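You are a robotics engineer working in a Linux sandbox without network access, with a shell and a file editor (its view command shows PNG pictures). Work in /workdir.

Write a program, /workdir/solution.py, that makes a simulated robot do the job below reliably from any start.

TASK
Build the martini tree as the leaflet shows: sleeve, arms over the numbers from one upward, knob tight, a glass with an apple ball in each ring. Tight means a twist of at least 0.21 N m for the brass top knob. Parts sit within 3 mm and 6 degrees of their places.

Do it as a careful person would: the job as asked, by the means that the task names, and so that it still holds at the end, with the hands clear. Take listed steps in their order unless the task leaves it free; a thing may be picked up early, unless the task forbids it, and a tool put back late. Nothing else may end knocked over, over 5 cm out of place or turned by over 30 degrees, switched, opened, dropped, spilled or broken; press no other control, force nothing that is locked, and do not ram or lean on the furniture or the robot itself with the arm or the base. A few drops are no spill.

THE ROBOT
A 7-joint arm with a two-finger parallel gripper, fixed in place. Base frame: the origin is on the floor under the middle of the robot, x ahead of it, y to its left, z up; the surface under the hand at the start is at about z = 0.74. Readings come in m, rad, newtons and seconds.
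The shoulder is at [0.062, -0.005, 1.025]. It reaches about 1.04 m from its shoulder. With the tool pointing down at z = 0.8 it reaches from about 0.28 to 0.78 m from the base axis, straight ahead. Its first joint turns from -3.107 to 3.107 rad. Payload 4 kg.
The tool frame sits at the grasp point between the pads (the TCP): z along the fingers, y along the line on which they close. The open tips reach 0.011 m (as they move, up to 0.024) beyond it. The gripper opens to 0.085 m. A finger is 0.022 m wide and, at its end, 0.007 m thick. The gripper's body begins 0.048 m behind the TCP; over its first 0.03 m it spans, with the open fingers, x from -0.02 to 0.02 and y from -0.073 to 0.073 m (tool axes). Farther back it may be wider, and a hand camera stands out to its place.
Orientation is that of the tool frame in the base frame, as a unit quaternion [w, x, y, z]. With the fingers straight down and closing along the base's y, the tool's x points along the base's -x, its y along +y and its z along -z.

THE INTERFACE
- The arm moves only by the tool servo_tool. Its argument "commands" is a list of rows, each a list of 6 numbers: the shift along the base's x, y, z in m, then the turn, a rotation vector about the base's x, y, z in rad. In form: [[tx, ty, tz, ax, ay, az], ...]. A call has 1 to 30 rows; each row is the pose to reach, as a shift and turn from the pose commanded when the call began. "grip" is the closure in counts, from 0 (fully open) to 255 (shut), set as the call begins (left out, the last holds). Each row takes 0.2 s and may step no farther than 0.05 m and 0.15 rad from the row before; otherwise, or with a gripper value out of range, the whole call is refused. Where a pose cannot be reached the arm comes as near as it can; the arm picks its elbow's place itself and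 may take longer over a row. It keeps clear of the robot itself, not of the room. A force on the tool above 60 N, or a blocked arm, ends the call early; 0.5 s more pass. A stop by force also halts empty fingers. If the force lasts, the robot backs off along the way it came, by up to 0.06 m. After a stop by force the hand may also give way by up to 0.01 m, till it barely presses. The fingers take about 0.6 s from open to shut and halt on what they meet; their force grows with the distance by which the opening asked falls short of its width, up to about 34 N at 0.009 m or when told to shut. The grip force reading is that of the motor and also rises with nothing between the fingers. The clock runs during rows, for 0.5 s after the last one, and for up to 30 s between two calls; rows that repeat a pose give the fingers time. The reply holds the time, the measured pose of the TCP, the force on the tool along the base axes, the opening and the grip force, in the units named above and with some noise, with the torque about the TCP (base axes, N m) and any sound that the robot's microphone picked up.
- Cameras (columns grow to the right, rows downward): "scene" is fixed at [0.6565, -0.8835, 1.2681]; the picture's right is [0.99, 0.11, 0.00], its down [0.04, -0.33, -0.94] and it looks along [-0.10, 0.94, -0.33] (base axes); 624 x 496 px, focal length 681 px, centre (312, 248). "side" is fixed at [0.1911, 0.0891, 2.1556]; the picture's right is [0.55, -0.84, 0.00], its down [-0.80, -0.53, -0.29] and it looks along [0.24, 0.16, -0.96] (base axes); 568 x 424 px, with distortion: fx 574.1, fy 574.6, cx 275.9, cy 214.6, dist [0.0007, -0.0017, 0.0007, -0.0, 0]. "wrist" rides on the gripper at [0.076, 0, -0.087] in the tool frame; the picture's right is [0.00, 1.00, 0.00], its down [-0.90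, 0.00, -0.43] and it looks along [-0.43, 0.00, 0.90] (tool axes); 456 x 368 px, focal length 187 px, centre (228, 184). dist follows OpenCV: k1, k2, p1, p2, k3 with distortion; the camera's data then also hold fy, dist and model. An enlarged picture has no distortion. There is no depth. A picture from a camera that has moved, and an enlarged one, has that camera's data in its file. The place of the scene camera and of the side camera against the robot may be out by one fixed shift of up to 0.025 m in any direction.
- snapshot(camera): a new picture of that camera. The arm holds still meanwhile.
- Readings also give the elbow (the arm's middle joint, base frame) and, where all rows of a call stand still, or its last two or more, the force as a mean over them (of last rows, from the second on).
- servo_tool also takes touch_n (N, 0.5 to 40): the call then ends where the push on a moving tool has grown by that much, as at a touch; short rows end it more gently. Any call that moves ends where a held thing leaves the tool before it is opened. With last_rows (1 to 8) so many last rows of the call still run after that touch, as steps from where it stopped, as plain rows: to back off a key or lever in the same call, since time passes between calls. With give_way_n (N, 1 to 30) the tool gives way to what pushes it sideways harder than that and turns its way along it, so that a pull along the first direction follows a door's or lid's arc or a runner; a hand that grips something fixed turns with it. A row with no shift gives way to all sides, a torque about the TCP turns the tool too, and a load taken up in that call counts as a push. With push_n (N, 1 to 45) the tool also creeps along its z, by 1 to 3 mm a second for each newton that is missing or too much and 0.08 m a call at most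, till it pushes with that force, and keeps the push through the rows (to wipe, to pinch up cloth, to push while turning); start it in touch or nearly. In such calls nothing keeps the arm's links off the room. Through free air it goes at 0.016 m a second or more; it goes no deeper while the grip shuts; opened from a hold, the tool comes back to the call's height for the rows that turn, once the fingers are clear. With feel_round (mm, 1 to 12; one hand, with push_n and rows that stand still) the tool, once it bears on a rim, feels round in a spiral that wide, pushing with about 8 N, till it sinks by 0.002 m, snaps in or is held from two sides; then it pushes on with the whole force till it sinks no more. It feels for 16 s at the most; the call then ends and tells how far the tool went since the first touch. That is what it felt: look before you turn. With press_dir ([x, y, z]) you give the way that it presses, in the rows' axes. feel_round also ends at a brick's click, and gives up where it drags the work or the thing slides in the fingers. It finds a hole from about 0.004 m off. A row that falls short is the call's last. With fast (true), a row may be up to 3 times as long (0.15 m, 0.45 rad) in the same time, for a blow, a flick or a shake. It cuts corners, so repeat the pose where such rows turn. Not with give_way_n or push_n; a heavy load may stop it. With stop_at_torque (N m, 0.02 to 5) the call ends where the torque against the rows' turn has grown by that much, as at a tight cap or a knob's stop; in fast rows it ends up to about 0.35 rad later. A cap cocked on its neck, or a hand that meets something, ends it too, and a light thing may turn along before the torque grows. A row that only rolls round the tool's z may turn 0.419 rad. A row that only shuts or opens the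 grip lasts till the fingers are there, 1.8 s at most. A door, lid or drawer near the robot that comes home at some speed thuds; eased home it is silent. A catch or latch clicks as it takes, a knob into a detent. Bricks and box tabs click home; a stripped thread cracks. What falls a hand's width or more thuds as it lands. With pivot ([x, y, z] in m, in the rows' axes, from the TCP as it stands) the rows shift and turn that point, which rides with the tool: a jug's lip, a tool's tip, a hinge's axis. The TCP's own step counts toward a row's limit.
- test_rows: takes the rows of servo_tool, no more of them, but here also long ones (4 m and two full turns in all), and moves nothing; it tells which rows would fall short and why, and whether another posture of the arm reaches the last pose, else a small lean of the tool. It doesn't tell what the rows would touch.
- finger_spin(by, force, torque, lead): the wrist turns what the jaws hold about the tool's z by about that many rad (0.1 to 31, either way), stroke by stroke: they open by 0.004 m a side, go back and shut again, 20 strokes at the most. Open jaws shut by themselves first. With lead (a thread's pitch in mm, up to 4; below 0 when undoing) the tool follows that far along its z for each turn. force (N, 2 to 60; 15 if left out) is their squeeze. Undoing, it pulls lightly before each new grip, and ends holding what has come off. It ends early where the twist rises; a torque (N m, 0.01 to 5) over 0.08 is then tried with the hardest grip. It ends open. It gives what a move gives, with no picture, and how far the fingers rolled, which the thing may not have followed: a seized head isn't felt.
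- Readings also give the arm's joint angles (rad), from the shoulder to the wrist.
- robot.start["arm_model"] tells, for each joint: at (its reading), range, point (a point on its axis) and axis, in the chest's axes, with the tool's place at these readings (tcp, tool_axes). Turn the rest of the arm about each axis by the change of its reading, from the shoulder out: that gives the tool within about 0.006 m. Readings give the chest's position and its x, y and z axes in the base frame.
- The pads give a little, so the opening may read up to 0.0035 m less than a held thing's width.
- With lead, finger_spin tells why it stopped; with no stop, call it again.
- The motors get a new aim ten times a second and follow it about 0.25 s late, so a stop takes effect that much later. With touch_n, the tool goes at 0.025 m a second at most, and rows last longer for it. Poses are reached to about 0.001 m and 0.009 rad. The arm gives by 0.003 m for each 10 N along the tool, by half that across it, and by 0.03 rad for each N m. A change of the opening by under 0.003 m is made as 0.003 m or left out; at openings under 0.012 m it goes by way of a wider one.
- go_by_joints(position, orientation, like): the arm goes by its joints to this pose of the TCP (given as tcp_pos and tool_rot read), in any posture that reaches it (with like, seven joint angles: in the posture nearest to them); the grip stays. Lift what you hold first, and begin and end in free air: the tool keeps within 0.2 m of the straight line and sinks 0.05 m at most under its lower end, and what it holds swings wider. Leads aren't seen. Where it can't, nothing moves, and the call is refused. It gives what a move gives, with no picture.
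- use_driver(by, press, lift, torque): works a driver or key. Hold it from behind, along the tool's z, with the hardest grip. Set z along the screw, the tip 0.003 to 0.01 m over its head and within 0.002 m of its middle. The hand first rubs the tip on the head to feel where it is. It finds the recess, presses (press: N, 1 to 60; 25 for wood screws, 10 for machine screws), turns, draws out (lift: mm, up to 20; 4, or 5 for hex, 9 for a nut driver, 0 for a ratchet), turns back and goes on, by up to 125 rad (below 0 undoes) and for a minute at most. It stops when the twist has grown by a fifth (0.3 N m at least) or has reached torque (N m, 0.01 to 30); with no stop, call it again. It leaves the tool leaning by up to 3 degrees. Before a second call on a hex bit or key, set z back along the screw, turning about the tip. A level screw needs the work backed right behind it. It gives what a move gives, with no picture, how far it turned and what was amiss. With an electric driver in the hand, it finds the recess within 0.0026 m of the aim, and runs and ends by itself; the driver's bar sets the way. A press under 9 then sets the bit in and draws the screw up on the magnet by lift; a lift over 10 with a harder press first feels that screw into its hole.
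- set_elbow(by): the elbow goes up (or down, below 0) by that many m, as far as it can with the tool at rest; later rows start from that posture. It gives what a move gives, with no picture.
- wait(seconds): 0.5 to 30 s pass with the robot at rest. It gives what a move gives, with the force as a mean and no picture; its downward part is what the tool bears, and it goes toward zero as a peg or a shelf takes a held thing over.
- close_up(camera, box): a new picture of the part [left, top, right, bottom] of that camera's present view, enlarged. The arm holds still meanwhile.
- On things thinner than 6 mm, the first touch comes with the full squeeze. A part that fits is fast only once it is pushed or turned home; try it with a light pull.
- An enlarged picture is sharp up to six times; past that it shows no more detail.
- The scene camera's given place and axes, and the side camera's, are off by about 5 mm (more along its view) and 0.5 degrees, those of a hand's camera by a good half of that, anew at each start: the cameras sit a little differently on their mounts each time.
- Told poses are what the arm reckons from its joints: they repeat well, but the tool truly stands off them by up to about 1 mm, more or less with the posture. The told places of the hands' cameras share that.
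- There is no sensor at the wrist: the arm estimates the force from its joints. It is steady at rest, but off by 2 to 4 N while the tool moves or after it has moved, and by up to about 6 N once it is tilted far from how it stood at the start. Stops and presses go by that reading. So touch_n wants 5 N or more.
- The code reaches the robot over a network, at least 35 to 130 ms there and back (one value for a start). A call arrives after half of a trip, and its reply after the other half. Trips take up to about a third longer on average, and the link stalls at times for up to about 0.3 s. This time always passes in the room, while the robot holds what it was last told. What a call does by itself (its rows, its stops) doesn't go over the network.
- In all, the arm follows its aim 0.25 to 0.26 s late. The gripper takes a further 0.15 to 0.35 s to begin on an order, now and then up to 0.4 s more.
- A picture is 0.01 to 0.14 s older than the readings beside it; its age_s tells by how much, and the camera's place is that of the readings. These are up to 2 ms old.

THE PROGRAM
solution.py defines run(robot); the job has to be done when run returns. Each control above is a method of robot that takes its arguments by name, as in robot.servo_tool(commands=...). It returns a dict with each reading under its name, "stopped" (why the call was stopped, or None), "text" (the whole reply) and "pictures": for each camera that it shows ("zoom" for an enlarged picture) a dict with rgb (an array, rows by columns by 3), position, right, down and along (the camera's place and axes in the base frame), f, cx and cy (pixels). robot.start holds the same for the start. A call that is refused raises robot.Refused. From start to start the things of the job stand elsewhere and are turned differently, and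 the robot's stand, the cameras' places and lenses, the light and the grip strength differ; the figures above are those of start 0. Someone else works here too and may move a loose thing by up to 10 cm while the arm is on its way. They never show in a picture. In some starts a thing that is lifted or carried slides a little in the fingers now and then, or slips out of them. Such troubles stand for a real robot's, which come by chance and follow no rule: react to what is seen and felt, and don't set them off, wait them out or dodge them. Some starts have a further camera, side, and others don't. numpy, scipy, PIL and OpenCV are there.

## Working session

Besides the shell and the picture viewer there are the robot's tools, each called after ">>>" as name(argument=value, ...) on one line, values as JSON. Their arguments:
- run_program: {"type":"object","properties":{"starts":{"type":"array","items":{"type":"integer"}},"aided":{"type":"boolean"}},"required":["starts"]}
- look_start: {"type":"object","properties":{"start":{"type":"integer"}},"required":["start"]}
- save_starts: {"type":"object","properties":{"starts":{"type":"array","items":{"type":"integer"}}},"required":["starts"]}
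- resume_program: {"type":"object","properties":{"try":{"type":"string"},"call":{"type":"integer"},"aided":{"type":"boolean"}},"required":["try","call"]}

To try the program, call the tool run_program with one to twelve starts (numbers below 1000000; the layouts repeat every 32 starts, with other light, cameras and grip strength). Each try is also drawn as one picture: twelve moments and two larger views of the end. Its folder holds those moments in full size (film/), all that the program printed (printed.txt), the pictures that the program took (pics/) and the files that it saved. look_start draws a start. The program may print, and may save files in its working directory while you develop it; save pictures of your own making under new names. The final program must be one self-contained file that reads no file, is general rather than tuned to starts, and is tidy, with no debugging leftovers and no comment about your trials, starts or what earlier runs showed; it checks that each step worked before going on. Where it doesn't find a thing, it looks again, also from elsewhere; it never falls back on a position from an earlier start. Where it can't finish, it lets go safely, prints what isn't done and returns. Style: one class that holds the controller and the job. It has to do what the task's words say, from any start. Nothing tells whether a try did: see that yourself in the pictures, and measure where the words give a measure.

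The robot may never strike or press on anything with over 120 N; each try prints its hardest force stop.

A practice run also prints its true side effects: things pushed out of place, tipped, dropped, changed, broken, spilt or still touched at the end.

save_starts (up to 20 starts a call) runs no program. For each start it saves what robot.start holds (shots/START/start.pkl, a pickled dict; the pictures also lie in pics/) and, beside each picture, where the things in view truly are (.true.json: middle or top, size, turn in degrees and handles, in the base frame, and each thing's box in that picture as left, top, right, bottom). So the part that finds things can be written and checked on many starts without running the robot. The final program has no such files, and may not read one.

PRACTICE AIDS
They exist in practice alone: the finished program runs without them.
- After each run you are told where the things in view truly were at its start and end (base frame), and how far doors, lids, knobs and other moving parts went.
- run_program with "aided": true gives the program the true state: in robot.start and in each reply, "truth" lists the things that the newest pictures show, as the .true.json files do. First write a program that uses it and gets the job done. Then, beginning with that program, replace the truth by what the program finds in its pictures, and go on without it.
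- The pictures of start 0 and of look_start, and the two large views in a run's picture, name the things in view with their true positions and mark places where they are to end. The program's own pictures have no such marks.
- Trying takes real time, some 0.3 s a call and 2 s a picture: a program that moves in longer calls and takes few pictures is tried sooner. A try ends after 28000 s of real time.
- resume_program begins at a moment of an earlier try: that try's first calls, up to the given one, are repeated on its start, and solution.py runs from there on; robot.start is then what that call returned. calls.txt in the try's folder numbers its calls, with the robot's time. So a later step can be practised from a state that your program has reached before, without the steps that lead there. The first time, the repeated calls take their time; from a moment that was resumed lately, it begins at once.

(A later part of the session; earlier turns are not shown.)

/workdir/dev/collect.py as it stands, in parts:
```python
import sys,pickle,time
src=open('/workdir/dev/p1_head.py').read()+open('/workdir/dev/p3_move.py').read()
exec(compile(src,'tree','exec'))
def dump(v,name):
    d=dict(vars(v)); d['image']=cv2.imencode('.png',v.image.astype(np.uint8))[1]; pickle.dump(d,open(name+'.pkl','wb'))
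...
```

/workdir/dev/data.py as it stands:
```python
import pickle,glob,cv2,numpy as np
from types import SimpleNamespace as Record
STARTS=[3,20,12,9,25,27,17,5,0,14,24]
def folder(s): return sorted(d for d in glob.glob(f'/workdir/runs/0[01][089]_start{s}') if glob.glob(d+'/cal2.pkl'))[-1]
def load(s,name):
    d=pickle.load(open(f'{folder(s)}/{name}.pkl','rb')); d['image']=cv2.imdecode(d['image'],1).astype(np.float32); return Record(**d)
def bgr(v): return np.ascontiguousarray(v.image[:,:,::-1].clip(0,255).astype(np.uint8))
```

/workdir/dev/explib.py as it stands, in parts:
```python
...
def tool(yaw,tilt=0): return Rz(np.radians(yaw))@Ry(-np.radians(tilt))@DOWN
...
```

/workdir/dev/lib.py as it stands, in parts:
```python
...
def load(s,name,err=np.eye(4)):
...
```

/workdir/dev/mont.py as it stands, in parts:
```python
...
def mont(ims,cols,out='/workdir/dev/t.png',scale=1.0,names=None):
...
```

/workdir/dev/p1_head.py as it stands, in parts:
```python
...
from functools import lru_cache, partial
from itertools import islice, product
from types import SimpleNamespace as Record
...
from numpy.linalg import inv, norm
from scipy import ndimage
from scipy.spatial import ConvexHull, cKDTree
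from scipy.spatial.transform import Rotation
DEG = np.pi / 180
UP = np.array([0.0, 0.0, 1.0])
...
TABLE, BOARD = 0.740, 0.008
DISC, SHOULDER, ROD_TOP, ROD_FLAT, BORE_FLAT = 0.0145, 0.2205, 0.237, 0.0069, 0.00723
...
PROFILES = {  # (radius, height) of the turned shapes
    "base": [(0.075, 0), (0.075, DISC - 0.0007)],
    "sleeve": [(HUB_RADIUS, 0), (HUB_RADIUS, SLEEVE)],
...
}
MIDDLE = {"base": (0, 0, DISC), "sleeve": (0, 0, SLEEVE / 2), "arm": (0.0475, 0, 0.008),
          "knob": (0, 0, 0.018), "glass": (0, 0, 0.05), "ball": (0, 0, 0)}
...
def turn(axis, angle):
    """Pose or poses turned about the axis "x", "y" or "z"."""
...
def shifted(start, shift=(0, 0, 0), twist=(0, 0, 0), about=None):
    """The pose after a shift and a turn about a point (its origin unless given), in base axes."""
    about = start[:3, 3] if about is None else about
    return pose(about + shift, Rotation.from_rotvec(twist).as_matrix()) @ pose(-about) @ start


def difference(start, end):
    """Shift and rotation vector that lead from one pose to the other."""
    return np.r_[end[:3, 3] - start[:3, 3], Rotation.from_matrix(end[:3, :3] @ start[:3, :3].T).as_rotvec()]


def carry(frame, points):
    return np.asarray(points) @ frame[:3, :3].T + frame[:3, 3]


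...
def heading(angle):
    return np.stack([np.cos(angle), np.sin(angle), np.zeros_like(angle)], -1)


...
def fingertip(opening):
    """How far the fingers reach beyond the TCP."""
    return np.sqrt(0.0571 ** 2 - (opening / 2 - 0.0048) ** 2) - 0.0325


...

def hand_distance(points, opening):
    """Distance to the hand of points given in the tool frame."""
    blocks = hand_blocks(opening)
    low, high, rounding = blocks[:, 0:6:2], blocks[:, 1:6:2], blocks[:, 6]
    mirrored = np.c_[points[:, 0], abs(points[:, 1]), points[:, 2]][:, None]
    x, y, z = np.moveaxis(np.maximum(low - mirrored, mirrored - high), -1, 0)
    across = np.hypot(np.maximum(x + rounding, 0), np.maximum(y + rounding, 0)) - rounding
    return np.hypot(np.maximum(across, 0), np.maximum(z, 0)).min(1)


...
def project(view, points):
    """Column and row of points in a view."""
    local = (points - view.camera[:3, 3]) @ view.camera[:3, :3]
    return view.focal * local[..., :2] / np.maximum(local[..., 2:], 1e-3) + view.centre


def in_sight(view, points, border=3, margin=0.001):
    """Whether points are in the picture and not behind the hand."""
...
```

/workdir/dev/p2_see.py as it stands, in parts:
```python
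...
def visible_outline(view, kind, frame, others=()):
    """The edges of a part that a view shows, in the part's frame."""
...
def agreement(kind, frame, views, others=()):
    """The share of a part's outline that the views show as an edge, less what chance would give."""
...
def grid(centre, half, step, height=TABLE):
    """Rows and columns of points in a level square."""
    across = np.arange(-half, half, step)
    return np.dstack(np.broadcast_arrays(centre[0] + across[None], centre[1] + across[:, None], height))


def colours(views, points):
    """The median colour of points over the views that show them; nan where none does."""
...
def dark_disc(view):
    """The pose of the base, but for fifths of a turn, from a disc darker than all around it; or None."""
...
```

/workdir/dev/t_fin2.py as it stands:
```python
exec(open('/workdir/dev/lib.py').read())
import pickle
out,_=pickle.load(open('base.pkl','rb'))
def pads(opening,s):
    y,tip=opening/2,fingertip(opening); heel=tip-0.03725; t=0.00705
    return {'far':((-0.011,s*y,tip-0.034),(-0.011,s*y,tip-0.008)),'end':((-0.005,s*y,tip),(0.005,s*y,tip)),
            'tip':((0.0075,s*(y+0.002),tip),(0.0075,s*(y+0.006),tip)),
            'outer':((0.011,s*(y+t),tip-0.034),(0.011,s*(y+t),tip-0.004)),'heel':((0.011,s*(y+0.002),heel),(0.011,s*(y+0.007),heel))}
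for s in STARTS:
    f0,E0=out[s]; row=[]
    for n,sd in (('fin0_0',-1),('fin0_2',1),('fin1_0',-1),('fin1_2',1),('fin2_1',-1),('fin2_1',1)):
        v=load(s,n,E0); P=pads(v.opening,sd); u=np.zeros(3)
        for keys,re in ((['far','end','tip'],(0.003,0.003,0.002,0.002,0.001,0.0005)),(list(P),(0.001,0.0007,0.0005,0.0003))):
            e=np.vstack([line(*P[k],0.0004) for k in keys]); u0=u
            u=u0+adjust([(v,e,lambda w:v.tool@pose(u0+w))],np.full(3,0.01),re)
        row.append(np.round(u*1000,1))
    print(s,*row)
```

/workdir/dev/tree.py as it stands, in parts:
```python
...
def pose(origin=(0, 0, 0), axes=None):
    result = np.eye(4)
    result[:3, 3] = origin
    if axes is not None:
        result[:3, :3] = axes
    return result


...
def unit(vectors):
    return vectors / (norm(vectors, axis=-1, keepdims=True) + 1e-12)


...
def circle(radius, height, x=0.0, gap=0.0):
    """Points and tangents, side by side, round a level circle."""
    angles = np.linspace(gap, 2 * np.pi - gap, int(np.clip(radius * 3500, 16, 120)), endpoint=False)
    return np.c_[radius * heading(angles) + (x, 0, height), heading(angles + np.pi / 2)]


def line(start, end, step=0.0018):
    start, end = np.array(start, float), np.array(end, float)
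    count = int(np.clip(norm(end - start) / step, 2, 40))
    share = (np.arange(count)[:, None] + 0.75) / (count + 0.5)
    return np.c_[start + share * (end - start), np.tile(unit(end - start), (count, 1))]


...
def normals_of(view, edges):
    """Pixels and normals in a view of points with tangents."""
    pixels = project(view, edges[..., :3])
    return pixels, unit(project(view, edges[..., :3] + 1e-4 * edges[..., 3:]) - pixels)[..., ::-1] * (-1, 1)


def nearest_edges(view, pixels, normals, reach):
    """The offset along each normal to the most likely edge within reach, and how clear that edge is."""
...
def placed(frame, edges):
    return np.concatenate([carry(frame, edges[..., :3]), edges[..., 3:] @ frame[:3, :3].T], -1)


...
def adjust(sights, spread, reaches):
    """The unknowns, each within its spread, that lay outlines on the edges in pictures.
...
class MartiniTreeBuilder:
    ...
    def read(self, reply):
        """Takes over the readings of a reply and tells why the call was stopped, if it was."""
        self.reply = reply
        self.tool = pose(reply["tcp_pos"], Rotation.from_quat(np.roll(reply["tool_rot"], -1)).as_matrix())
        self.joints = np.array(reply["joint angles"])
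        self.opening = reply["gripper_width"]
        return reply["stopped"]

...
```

View /workdir/dev/t.png

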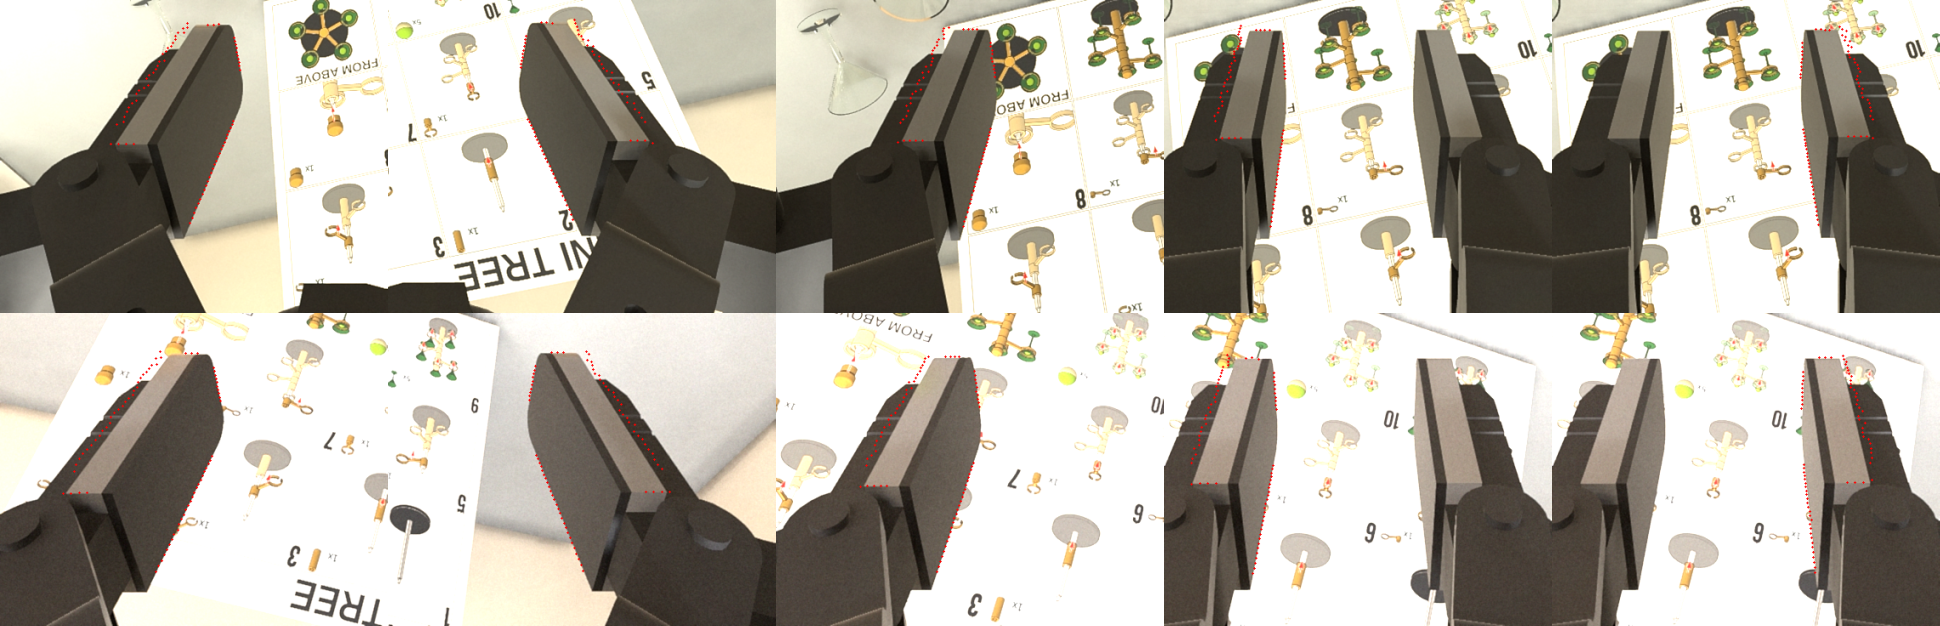

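```bash
cd /workdir/dev; cat > t_fin3.py <<'EOF'
exec(open('/workdir/dev/t_fin2.py').read().split('def pads')[0])
from scipy.optimize import least_squares
def pads(op,s,j,g):
    xn,xf,xt,dw,L=g[:5]; tip=g[5+j]; y=op/2+dw; heel=tip-L
    return {'far':((xf,s*y,tip-0.034),(xf,s*y,tip-0.008)),'end':((-0.005,s*y,tip),(0.005,s*y,tip)),
            'tip':((xt,s*(y+0.002),tip),(xt,s*(y+0.005),tip)),'foot':((xf,s*(y+0.0003),heel),(xf,s*(y+0.0012),heel)),
            'heel':((xn,s*(y+0.002),heel),(xn,s*(y+0.006),heel))}
x0=np.r_[0.012,-0.010,0.009,0,0.0375,0.0094,0.0182,0.0221,np.zeros(3*len(STARTS))]
NS=(('fin0_0',-1),('fin0_2',1),('fin1_0',-1),('fin1_2',1),('fin2_1',-1),('fin2_1',1))
V={(s,n):load(s,n,out[s][1]) for s in STARTS for n,_ in NS}
for it in range(3):
  obs=[];ims=[]
  for si,s in enumerate(STARTS):
    sights=[(V[s,n],np.vstack([line(*pads(V[s,n].opening,sd,int(n[3]),x0)[k],0.0004) for k in ('far','end','tip')]),partial(lambda w,v:v.tool@pose(w),v=V[s,n])) for n,sd in NS]
    u=adjust(sights,np.full(3,0.01),(0.003,0.003,0.002,0.001,0.0005))
    for n,sd in NS:
        v=V[s,n]; P=pads(v.opening,sd,int(n[3]),x0); im=bgr(v)
        for k in P:
            p,nn=normals_of(v,placed(v.tool@pose(u),line(*P[k],0.001))); o,c=nearest_edges(v,p,nn,8); q=p+o[:,None]*nn
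            rays=np.c_[(q-v.centre)/v.focal,np.ones(len(q))]; cam=inv(v.tool)@v.camera
            obs.append((si,int(n[3]),sd,v.opening,k,unit(rays@cam[:3,:3].T),cam[:3,3]))
            for w in p: cv2.circle(im,(int(w[0]+.5),int(w[1]+.5)),1,(0,0,255),-1)
        if s in (20,25) and n!='fin1_2': ims.append(np.clip(im*1.6,0,255).astype(np.uint8))
  def res(x):
    M=x[8:].reshape(-1,3); R=[]
    for si,j,sd,op,k,rays,c in obs:
        a,b=np.array(pads(op,sd,j,x)[k]); n=unit(np.cross(rays,b-a)); R.append(n@(a-c-M[si]))
    return np.r_[np.concatenate(R)*1e4,M.mean(0)*1e5]
  r=least_squares(res,x0,loss='soft_l1',f_scale=0.5,x_scale=1e-3); x0=r.x
  print('xn xf xt dw L tips',r.x[:8]*1000,'med',np.median(abs(r.fun))/10)
print(r.x[8:].reshape(-1,3).T*1000)
mont(ims,5,scale=0.85)
EOF
python3 t_fin3.py
```

```text
xn xf xt dw L tips [12.124 -9.872  9.831  0.124 37.374  9.41  18.258 22.188] med 0.046595101512883756
xn xf xt dw L tips [12.131 -9.87   9.819  0.124 37.374  9.407 18.248 22.187] med 0.04587701030843196
xn xf xt dw L tips [12.128 -9.87   9.828  0.124 37.376  9.408 18.248 22.193] med 0.04595462705477521
[[-0.281 -1.326 -0.654  1.296 -0.178  0.311  0.895 -1.129  1.71  -0.548 -0.096]
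 [-1.474  1.043  0.764 -0.551 -1.936 -1.716  0.764 -1.316 -0.169 -1.444 -0.921]
 [-1.435  0.58   0.915 -1.544  1.043  1.111 -0.229  0.146 -0.314 -0.255 -0.018]]
```

View /workdir/dev/t.png

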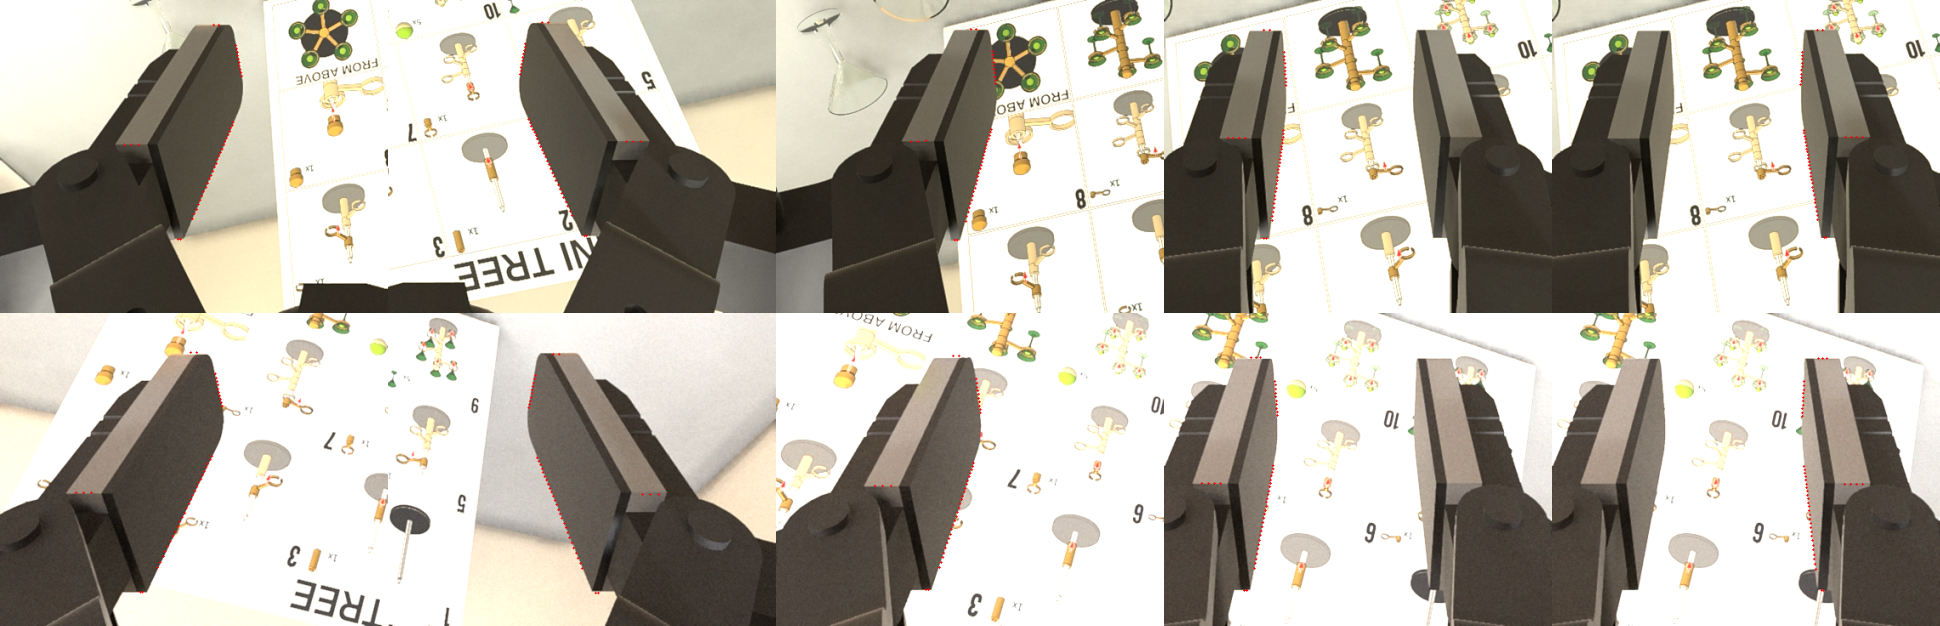

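```bash
cd /workdir/dev; python3 - <<'EOF'
s=open('p1_head.py').read()
s=s.replace("np.sqrt(0.0571 ** 2 - (opening / 2 - 0.0048) ** 2) - 0.0325","np.sqrt(0.0571 ** 2 - (opening / 2 - 0.0055) ** 2) - 0.0326")
s=s.replace('''def hand_distance(points, opening):''','''def pad_edges(opening):
    """The edges of the two pads that the hand camera sees against the background."""
    tip, edges = fingertip(opening), []
    for side in (-1, 1):
        y = side * (opening / 2 + 0.00012)
        edges += [line((-0.011, y, tip - 0.034), (-0.011, y, tip - 0.008), 0.0007),
                  line((-0.005, y, tip), (0.005, y, tip), 0.0005),
                  line((0.0087, y + side * 0.002, tip), (0.0087, y + side * 0.005, tip), 0.0003)]
    return np.vstack(edges)


def hand_distance(points, opening):''')
s=s.replace('from scipy import ndimage\nfrom scipy.spatial import ConvexHull, cKDTree','from scipy.optimize import linear_sum_assignment\nfrom scipy.spatial import ConvexHull, cKDTree')
open('p1_head.py','w').write(s)
EOF
cat >> p2_see.py <<'EOF'


def calibrate(base, base_views, hand_views):
    """The pose of the base and the error of the camera's told place that suit views of base and fingers."""
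    def seen_from(view, frame, unknowns):
        return view.camera @ inv(view.told @ shifted(error, unknowns[6:9], unknowns[9:])) @ frame

    def base_from(view, unknowns):
        return seen_from(view, shifted(base, unknowns[:3], unknowns[3:6]), unknowns)

    error = np.eye(4)
    spread = np.array([0.01, 0.01, 0.001, 0.0003, 0.0003, 0.1] + [0.004] * 3 + [0.008] * 3)
    for views, reaches in (([], (0.012, 0.008, 0.006, 0.004, 0.002, 0.001)), (hand_views, (0.004, 0.003, 0.003, 0.002)),
                           (hand_views, (0.002, 0.001, 0.0005, 0.0005))):
        sights = [(view, visible_outline(view, "base", base), partial(base_from, view)) for view in base_views]
        sights += [(view, pad_edges(view.opening), partial(seen_from, view, view.tool)) for view in views]
        found = adjust(sights, spread, reaches)
        base, error = shifted(base, found[:3], found[3:6]), shifted(error, found[6:9], found[9:])
        for view in base_views + hand_views:
            view.camera = view.told @ error
    return base, error


def read_numbers(base, views):
    """The angles in the base's frame at which the numbers one to five stand, and how sure that is."""
    def standard(patch):
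        patch = cv2.GaussianBlur(np.nan_to_num(patch, nan=np.nanmedian(patch)), (0, 0), 1.5)
        return unit((patch - patch.mean()).ravel())

    digits = [standard(np.pad(cv2.resize(np.float32([[mark == "#" for mark in row] for row in digit.split()]), (30, 44)),
                              ((4, 4), (7, 7)))) for digit in DIGITS]
    square = np.dstack(np.broadcast_arrays(-np.arange(-25.5, 26)[:, None], -np.arange(-21.5, 22), 0)) * 0.0005
    angles, readings = 72 * DEG * np.arange(5), []
    for upward in 36 * DEG * np.arange(10):
        squares = np.vstack([carry(base @ pose(0.056 * heading(angle) + DISC * UP) @ turn("z", upward), square)
                             for angle in angles])
        patches = [standard(patch) for patch in np.split(colours(views, squares).mean(2), 5)]
        likeness = np.array(digits) @ np.array(patches).T
        numbers, places = linear_sum_assignment(likeness, maximize=True)
        readings.append((likeness[numbers, places].mean(), angles[places]))
    return max(readings, key=lambda reading: reading[0])[::-1]
EOF
python3 - <<'EOF'
s=open('/workdir/dev/p1_head.py').read()
s=s.replace('''MIDDLE = {''','''DIGITS = (".###.. ####.. ..##.. ..##.. ..##.. ..##.. ..##.. ######", ".####. ##..## ....## ...##. ..##.. .##... ##.... ######",
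          ".####. ##..## ....## ..###. ....## ....## ##..## .####.", "...##. ..###. ..###. .#.##. ##.##. ###### ...##. ...##.",
          "###### ##.... ##.... #####. ....## ....## ##..## .####.")
MIDDLE = {''')
open('/workdir/dev/p1_head.py','w').write(s)
EOF
cat > t_base.py <<'EOF'
exec(open('/workdir/dev/lib.py').read())
import pickle
out={}
for s in STARTS:
    t0=time.time()
    T=[t for t in true_things(s) if 'base' in t['name']][0]
    f=[f for f in (dark_disc(load(s,f'over{i}')) for i in range(3)) if f is not None][0]
    C=[load(s,f'cal{i}') for i in range(3)]; F=[load(s,n) for n in ('fin0_0','fin0_2')]
    for v in F: pass
    f,E=calibrate(f,C,F); out[s]=(f,E)
    a,c=read_numbers(f,C)
    e=placed(F[0].tool,pad_edges(F[0].opening)); p,n=normals_of(F[0],e); o,cl=nearest_edges(F[0],p,n,4)
    print(s,np.round((f[:3,3]-[*T['centre'][:2],TABLE])*1000,1),np.round(difference(np.eye(4),E)*1000,1),round(agreement('base',f,C),2),np.round((np.degrees(a+np.arctan2(f[1,0],f[0,0]))-T['yaw']+90+10)%360-10),round(c,2),np.median(abs(o[:60])).round(2),round(time.time()-t0,1))
pickle.dump(out,open('cal.pkl','wb'))
EOF
python3 t_base.py
```

```text
3 [ 1.2 -1.  -0.5] [-3.7  1.7  1.4  1.1  3.3  6. ] 0.87 [ -0.  72. 144. 216. 288.] 0.91 0.13 1.9
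20 [ 0.2 -1.4  0.8] [-1.6  2.9 -7.7 -1.9  4.5  0.6] 0.91 [ -0.  72. 144. 216. 288.] 0.92 2.13 1.7
12 [-1.2 -2.2  0. ] [ 0.8  0.1  0.8 -0.3 -1.5 -2. ] 0.89 [  1.  73. 145. 217. 289.] 0.91 2.02 1.6
9 [ 0.4  1.  -1.6] [ 0.   2.6 -4.6 -2.8  4.1 -5.8] 0.89 [  1.  73. 145. 217. 289.] 0.92 0.29 1.5
25 [-1.7  0.3  0.5] [ 2.7 -1.2 -0.1 -6.1  6.7 -8.7] 0.88 [  0.  72. 144. 216. 288.] 0.9 0.61 1.6
27 [-1.7  0.3  0.9] [ 0.6  4.4 -0.1 -1.4 -7.6  9.6] 0.87 [ -1.  71. 143. 215. 287.] 0.92 2.03 1.7
17 [ 1.8  1.6 -0.9] [ 4.2 -3.6 -3.1 -1.9 -3.3  7. ] 0.86 [ -0.  72. 144. 216. 288.] 0.91 0.17 1.7
5 [-1.9  1.1  0.6] [-2.6 -4.1 -3.6 -5.1 -0.3 -7.9] 0.88 [ -0.  72. 144. 216. 288.] 0.92 0.15 1.6
0 [ 1.4  1.9 -1.7] [ 0.8 -3.9  5.3 -3.2  4.6  6.2] 0.91 [ -0.  72. 144. 216. 288.] 0.92 0.33 1.7
14 [0.  0.8 0.3] [-0.6 -1.6  1.7 -4.5  1.7  1.9] 0.9 [  0.  72. 144. 216. 288.] 0.92 0.29 1.7
24 [-0.8  1.6 -0. ] [-0.7 -2.5  0.5 -7.  -4.8 -1.2] 0.91 [  0.  72. 144. 216. 288.] 0.92 0.12 1.5
```

```bash
cd /workdir/dev; python3 - <<'EOF'
s=open('p2_see.py').read()
a=s.index('def calibrate('); b=s.index('def read_numbers(')
s=s[:a]+'''def calibrate(base, base_views, hand_views):
    """The pose of the base and the error of the camera's told place that suit views of base and fingers."""
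    def seen_from(view, frame, unknowns):
        return view.camera @ inv(view.told @ shifted(error, unknowns[6:9], unknowns[9:12])) @ frame

    def base_from(view, number, unknowns):
        arm_error = unknowns[12:].reshape(-1, 3)[number]
        return seen_from(view, shifted(base, unknowns[:3] + arm_error, unknowns[3:6]), unknowns)

    error = np.eye(4)
    spread = np.array([0.01, 0.01, 0.001, 0.0003, 0.0003, 0.1] + [0.004] * 3 + [0.006] * 3 + [0.0005] * 3 * len(base_views))
    for views, reaches in (([], (0.012, 0.008, 0.006, 0.004, 0.002, 0.001)), (hand_views, (0.004, 0.003, 0.003, 0.002)),
                           (hand_views, (0.003, 0.002, 0.001, 0.0005, 0.0005))):
        sights = [(view, visible_outline(view, "base", base), partial(base_from, view, number))
                  for number, view in enumerate(base_views)]
        sights += [(view, pad_edges(view.opening), partial(seen_from, view, view.tool)) for view in views]
        found = adjust(sights, spread, reaches)
        base, error = shifted(base, found[:3], found[3:6]), shifted(error, found[6:9], found[9:12])
        for view in base_views + hand_views:
            view.camera = view.told @ error
    return base, error


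'''+s[b:]
open('p2_see.py','w').write(s)
EOF
python3 t_base.py
```

```text
3 [ 0.9 -0.6 -0.7] [-4.   1.5  1.8  0.7  3.   1.4] 0.69 [  0.  72. 144. 216. 288.] 0.88 0.08 1.6
20 [ 0.3 -1.1 -0.8] [-0.   3.7 -4.6  0.6  1.   3.9] 0.62 [ -0.  72. 144. 216. 288.] 0.91 0.21 1.6
12 [-1. -2. -1.] [ 1.8  0.7  3.1  1.5 -3.3 -0.8] 0.69 [  1.  73. 145. 217. 289.] 0.9 0.21 1.5
9 [ 0.3  0.9 -1.2] [ 0.5  2.7 -4.7 -2.6  1.1 -4.2] 0.84 [  0.  72. 144. 216. 288.] 0.92 0.13 1.6
25 [-1.4  0.3 -1.5] [ 2.  -0.7  3.  -2.4  2.3  0.2] 0.5 [ -0.  72. 144. 216. 288.] 0.88 0.08 1.6
27 [-1.3  0.3 -0.9] [-1.2  4.7  2.9  1.6 -4.4  5. ] 0.54 [ -0.  72. 144. 216. 288.] 0.9 0.11 1.6
17 [ 1.7  1.7 -1. ] [ 3.8 -3.7 -3.1 -2.4 -0.7  5.5] 0.81 [  0.  72. 144. 216. 288.] 0.92 0.1 1.7
5 [-1.8  1.  -0.4] [-3.1 -3.4 -1.9 -2.6 -0.6 -7.9] 0.76 [ -0.  72. 144. 216. 288.] 0.9 0.08 1.7
0 [ 1.4  1.8 -1.6] [ 1.  -3.9  5.2 -2.5  3.7  6.7] 0.91 [ -0.  72. 144. 216. 288.] 0.92 0.37 1.6
14 [ 0.3  0.9 -0.8] [-1.5 -0.7  4.4 -1.6  0.9  2.9] 0.58 [  0.  72. 144. 216. 288.] 0.86 0.37 1.7
24 [-0.6  1.6 -0.9] [-1.2 -1.9  2.  -5.5 -5.  -1.7] 0.73 [  0.  72. 144. 216. 288.] 0.9 0.06 1.6
```

```bash
cd /workdir/dev; sed -i 's/np.array(\[0.01, 0.01, 0.001, 0.0003, 0.0003, 0.1\]/np.array([0.01, 0.01, 0.004, 0.0003, 0.0003, 0.1]/' p2_see.py; python3 t_base.py; python3 - <<'EOF'
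exec(open('/workdir/dev/lib.py').read())
import pickle
print([t for t in true_things(3) if 'base' in t['name']], [t for t in true_things(3) if 'sleeve' in t['name']])
cal=pickle.load(open('cal.pkl','rb'))
for s in STARTS:
    f,E=cal[s]; V=[load(s,f'surv{i}',E) for i in range(7)]+[load(s,f'cal{i}',E) for i in range(3)]
    row=[]
    for sel,c in ((lambda e:(e[:,2]<0.02)&(np.hypot(e[:,0],e[:,1])<0.05),DISC),(lambda e:(e[:,2]<0.02)&(e[:,2]>0.01)&(np.hypot(e[:,0],e[:,1])>0.05),DISC),(lambda e:(e[:,2]>0.2204),0.225)):
        S=[]
        for v in V:
            e=visible_outline(v,'base',f)
            S.append((v,e[sel(e)],lambda u:f@pose(u[:3]+c*UP)@np.diag([1+u[3]]*3+[1])@turn('z',u[4])@pose(-c*UP)))
        u=adjust(S,np.array([.01,.01,.01,.02,.01]),(0.004,0.003,0.002,0.001,0.001)); row+=[(f[2,3]+u[2]-TABLE)*1000,u[3]*100]
    print(s,np.round(row,2))
EOF
```

```text
3 [ 0.9 -0.5 -0.8] [-4.   1.5  1.8  0.7  3.   1.4] 0.69 [  0.  72. 144. 216. 288.] 0.88 0.09 1.7
20 [ 0.3 -1.1 -1. ] [-0.   3.7 -4.6  0.6  0.9  4. ] 0.62 [ -0.  72. 144. 216. 288.] 0.91 0.21 1.6
12 [-1.  -1.9 -1.1] [ 1.8  0.7  3.1  1.5 -3.3 -0.7] 0.68 [  1.  73. 145. 217. 289.] 0.9 0.21 1.6
9 [ 0.3  0.9 -1.3] [ 0.5  2.7 -4.7 -2.6  1.  -4.2] 0.84 [  0.  72. 144. 216. 288.] 0.92 0.14 1.6
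25 [-1.4  0.3 -1.6] [ 2.  -0.7  3.  -2.4  2.3  0.2] 0.5 [ -0.  72. 144. 216. 288.] 0.88 0.09 1.6
27 [-1.3  0.3 -1. ] [-1.3  4.6  3.   1.6 -3.8  4.2] 0.55 [ -0.  72. 144. 216. 288.] 0.9 0.1 1.7
17 [ 1.7  1.7 -1. ] [ 3.8 -3.7 -3.1 -2.4 -0.7  5.5] 0.81 [  0.  72. 144. 216. 288.] 0.92 0.11 1.9
5 [-1.8  1.  -0.4] [-3.1 -3.4 -1.9 -2.6 -0.6 -8. ] 0.76 [ -0.  72. 144. 216. 288.] 0.9 0.08 1.7
0 [ 1.4  1.8 -1.7] [ 1.  -3.9  5.3 -2.5  3.8  6.7] 0.91 [ -0.  72. 144. 216. 288.] 0.92 0.38 1.6
14 [ 0.3  0.9 -0.9] [-1.4 -0.7  4.4 -1.6  0.9  3. ] 0.58 [  0.  72. 144. 216. 288.] 0.86 0.38 1.6
24 [-0.6  1.6 -1. ] [-1.2 -1.9  2.  -5.4 -5.  -1.6] 0.73 [  0.  72. 144. 216. 288.] 0.9 0.05 1.6
[{'name': 'martini tree base', 'centre': [0.492, 0.282, 0.858], 'size': [0.15, 0.15, 0.237], 'yaw': -90.0, 'tilt': 0, 'foot_top_z': [0.74, 0.977], 'box': [206, 101, 278, 192]}] [{'name': 'long brass sleeve', 'centre': [0.323, 0.409, 0.783], 'size': [0.028, 0.028, 0.07], 'yaw': 16.0, 'tilt': 0, 'foot_top_z': [0.748, 0.818], 'box': [310, 17, 351, 52]}]
3 [ 0.72  0.99  0.61 -1.09  1.48 -2.9 ]
20 [ 0.94  1.62  1.37 -0.91  2.    0.66]
12 [ 0.78  1.96  0.52 -0.85  1.4  -1.75]
9 [-0.23 -0.45  0.42 -0.69 -0.03 -1.05]
25 [-0.75 -0.88 -0.25 -0.54  0.21 -0.8 ]
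27 [-0.17 -0.32  1.63 -0.67  1.89 -1.95]
17 [ 0.39  0.7   0.14 -0.27  0.12 -0.5 ]
5 [ 1.29  2.53  0.55 -0.33  1.74 -3.07]
0 [-1.36  0.11  0.87 -1.06 -1.02 -1.22]
14 [ 0.66  0.72  0.88 -0.99  1.51 -1.72]
24 [ 0.62  1.29  0.69 -0.7   1.08 -3.55]
```

```bash
cd /workdir/dev; sed -i 's/"base": \[(0.075, 0), (0.075, DISC - 0.0007)\]/"base": [(0.0746, 0), (0.0745, DISC - 0.0005)]/' p1_head.py; sed -i 's/np.array(\[0.01, 0.01, 0.004, 0.0003, 0.0003, 0.1\]/np.array([0.01, 0.01, 0.001, 0.0003, 0.0003, 0.1]/' p2_see.py; python3 t_base.py
cat >> p2_see.py <<'EOF'


def chroma(colour, grey):
    """How much redder than green and how much yellower than blue a colour is, compared with a grey."""
    red, green, blue = np.moveaxis(np.log((colour + 4) / (grey + 4)), -1, 0)
    return red - green, green - blue


def table_grey(views, base):
    """The colour of the table round the base."""
    around = colours(views, carry(base, np.linspace(0.08, 0.095, 4)[:, None, None] * heading(np.arange(90) * 4 * DEG)))
    return np.nanmedian(around.reshape(-1, 3), axis=0)


def find_boards(views, base):
    """The two wooden boards next to the base."""
    points = grid(base[:3, 3], 0.6, 0.003, TABLE + BOARD)
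    redder, yellower = chroma(colours(views, points), table_grey(views, base))
    wood = ((redder > 0.06) & (yellower > 0.22)).astype(np.uint8)
    wood = cv2.morphologyEx(cv2.morphologyEx(wood, cv2.MORPH_CLOSE, np.ones((3, 3))), cv2.MORPH_OPEN, np.ones((13, 13)))
    boards = []
    for contour in cv2.findContours(wood, cv2.RETR_EXTERNAL, cv2.CHAIN_APPROX_SIMPLE)[0]:
        centre, size, angle = cv2.minAreaRect(points[contour[:, 0, 1], contour[:, 0, 0], :2].astype(np.float32))
        if 0.1 < min(size) < 0.3 and 0.2 < max(size) < 0.5:
            frame = pose([*centre, TABLE]) @ turn("z", (angle + 90 * (size[0] < size[1])) * DEG)
            boards.append(Record(pose=frame, half=np.sort(size)[::-1] / 2 + 0.002))
    return sorted(boards, key=lambda board: norm(board.pose[:3, 3] - base[:3, 3]))[:2]


def matched_points(views):
    """Points in space where features of two views match and their rays meet."""
    sift, matcher, features, found = cv2.SIFT_create(2500), cv2.BFMatcher(), [], [np.zeros((0, 3))]
    for view in views:
        keys, looks = sift.detectAndCompute(view.image.mean(2).clip(0, 255).astype(np.uint8), None)
        if len(keys) > 2:
            rays = np.c_[(np.array([key.pt for key in keys]) - view.centre) / view.focal, np.ones(len(keys))]
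            features.append((view.camera[:3, 3], unit(rays @ view.camera[:3, :3].T), looks))
    for (eye, rays, looks), (other_eye, other_rays, other_looks) in combinations(features, 2):
        pairs = [(best.queryIdx, best.trainIdx) for best, second in matcher.knnMatch(looks, other_looks, k=2)
                 if best.distance < 0.8 * second.distance]
        if pairs:
            first, second = rays[[pair[0] for pair in pairs]], other_rays[[pair[1] for pair in pairs]]
            across = np.cross(first, second)
            depth = (np.cross(other_eye - eye, second) * across).sum(1) / ((across ** 2).sum(1) + 1e-9)
            good = (abs(unit(across) @ (other_eye - eye)) < 0.002) & (norm(across, axis=1) > 0.15) & (depth > 0.1)
            found.append(eye + depth[good, None] * first[good])
    return np.vstack(found)


def find_leaflets(views, random):
    """Points that cover the leaning leaflets and close off the room behind them."""
    points = matched_points(views)
    points = points[(points[:, 2] > TABLE + 0.02) & (points[:, 2] < TABLE + 0.4)]
    covers = []
    while len(points) > 25:
        picks = points[random.integers(len(points), size=(1500, 3))]
        normals = unit(np.cross(picks[:, 1] - picks[:, 0], picks[:, 2] - picks[:, 0]))
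        near = abs(normals @ points.T - (normals * picks[:, 0]).sum(1)[:, None]) < 0.003
        near &= (norm(points - picks.mean(1)[:, None], axis=2) < 0.35) & (abs(abs(normals[:, 2:]) - 0.5) < 0.35)
        sheet = points[near[near.sum(1).argmax()]]
        points = points[~near[near.sum(1).argmax()]]
        sheet = sheet[cKDTree(sheet).query(sheet, 6)[0][:, -1] < 0.04]
        if len(sheet) < 25:
            break
        centre = sheet.mean(0)
        _, spreads, axes = np.linalg.svd(sheet - centre, full_matrices=False)
        if spreads[1] < 0.025 * np.sqrt(len(sheet)):
            continue
        sideways = unit(np.cross(axes[2], UP))
        upward = np.cross(sideways, axes[2])
        left, right = np.sort((sheet - centre) @ sideways)[[0, -1]]
        top = max(((sheet - centre) @ upward).max() + 0.03, (TABLE + 0.28 - centre[2]) / upward[2])
        lengths = np.arange((TABLE - centre[2]) / upward[2], top, 0.008)
        face = centre + np.arange(left - 0.028, right + 0.032, 0.008)[:, None, None] * sideways + lengths[:, None] * upward
        rim = np.vstack([face[0], face[-1], face[:, -1]])[::2]
        covers.append(np.vstack([*face, *np.linspace(rim, rim * (1, 1, 0) + TABLE * UP, 14)]))
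    return covers
EOF
sed -i 's/from itertools import islice, product/from itertools import combinations, islice, product/' p1_head.py
cat > t_surv.py <<'EOF'
exec(open('/workdir/dev/lib.py').read())
import pickle
cal=pickle.load(open('cal.pkl','rb')); ims=[]; out={}
for s in STARTS:
    f,E=cal[s]; O=[load(s,f'over{i}',E) for i in range(3)]; V=[load(s,f'surv{i}',E) for i in range(7)]
    t0=time.time(); B=find_boards(O,f); t1=time.time(); L=find_leaflets(O+V,np.random.default_rng(0)); t2=time.time(); out[s]=(B,L)
    print(s,[b.half*2 for b in B],[(len(l),l[:,2].max().round(3)) for l in L],round(t1-t0,1),round(t2-t1,1))
    v=max(O,key=lambda v:in_sight(v,L[0]).sum()); im=bgr(v)
    for b in B: cv2.polylines(im,[project(v,carry(b.pose,[(x*b.half[0],y*b.half[1],BOARD) for x,y in((1,1),(1,-1),(-1,-1),(-1,1))])).astype(np.int32)],True,(255,0,0))
    for l in L:
        for u in project(v,l[::3]): cv2.circle(im,(int(u[0]),int(u[1])),1,(0,0,255),-1)
    ims.append(im[:480])
mont(ims,3,scale=0.7); pickle.dump(out,open('room.pkl','wb'))
EOF
python3 t_surv.py
```

```text
3 [ 0.6 -0.8  1.5] [-4.   1.4  1.9 -0.2  3.2  1. ] 0.72 [  0.  72. 144. 216. 288.] 0.88 0.06 1.8
20 [ 0.2 -1.3  1.1] [ 0.1  3.7 -4.5  0.5  0.2  5. ] 0.77 [ -0.  72. 144. 216. 288.] 0.89 0.11 1.6
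12 [-1.2 -2.1  0.9] [ 1.8  0.8  3.1  1.6 -3.4 -0.5] 0.82 [  1.  73. 145. 217. 289.] 0.88 0.1 1.7
9 [0.1 0.7 0.3] [ 0.6  2.7 -4.6 -2.2  0.4 -3.6] 0.8 [  0.  72. 144. 216. 288.] 0.9 0.27 1.7
25 [-1.6  0.1  0.5] [ 1.8 -0.7  3.1 -2.1  3.1 -1. ] 0.55 [ -0.  72. 144. 216. 288.] 0.86 0.15 1.8
27 [-1.5  0.2  1.2] [-1.4  4.7  3.   1.7 -3.4  3.7] 0.61 [ -0.  72. 144. 216. 288.] 0.88 0.1 1.7
17 [1.7 1.7 0.4] [ 3.7 -3.6 -3.1 -1.8 -0.2  5.2] 0.83 [  0.  72. 144. 216. 288.] 0.89 0.08 1.9
5 [-1.8  0.9  0.8] [-3.8 -2.8 -0.2 -0.7  0.3 -8.8] 0.61 [ -0.  72. 144. 216. 288.] 0.86 0.16 2.0
0 [ 1.3  1.7 -0.2] [ 1.2 -3.9  5.3 -2.3  2.2  8.4] 0.86 [ -0.  72. 144. 216. 288.] 0.91 0.26 2.0
14 [0.1 0.7 1.2] [-1.6 -0.6  4.4 -1.1  1.5  2.2] 0.72 [  0.  72. 144. 216. 288.] 0.88 0.22 1.9
24 [-0.8  1.4  1.2] [-1.2 -1.9  2.1 -5.4 -5.2 -1.2] 0.77 [  0.  72. 144. 216. 288.] 0.88 0.07 2.0
3 [array([0.288, 0.174]), array([0.327, 0.222])] [(3358, np.float64(1.016)), (3286, np.float64(1.014))] 0.9 4.0
20 [array([0.319, 0.204])] [(3358, np.float64(1.017)), (2964, np.float64(1.013))] 0.8 3.4
12 [array([0.333, 0.216]), array([0.273, 0.176])] [(3221, np.float64(1.015)), (2974, np.float64(1.014))] 0.5 2.6
9 [array([0.337, 0.219]), array([0.304, 0.175])] [(3262, np.float64(1.017))] 0.6 1.8
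25 [array([0.333, 0.222]), array([0.262, 0.174])] [(3262, np.float64(1.017))] 0.6 2.6
27 [array([0.206, 0.179]), array([0.313, 0.218])] [(3221, np.float64(1.017))] 0.7 2.6
17 [array([0.289, 0.177]), array([0.337, 0.221])] [(3262, np.float64(1.017)), (3070, np.float64(1.016))] 0.6 2.3
5 [array([0.311, 0.206]), array([0.275, 0.173])] [(3358, np.float64(1.018)), (3070, np.float64(1.018)), (3070, np.float64(1.02))] 0.6 2.9
0 [array([0.331, 0.218]), array([0.295, 0.178])] [(3262, np.float64(1.017))] 0.6 2.1
14 [array([0.288, 0.174]), array([0.333, 0.218])] [(3317, np.float64(1.017))] 0.6 2.8
24 [array([0.325, 0.205])] [(3317, np.float64(1.016)), (2453, np.float64(1.018))] 0.6 2.4
```

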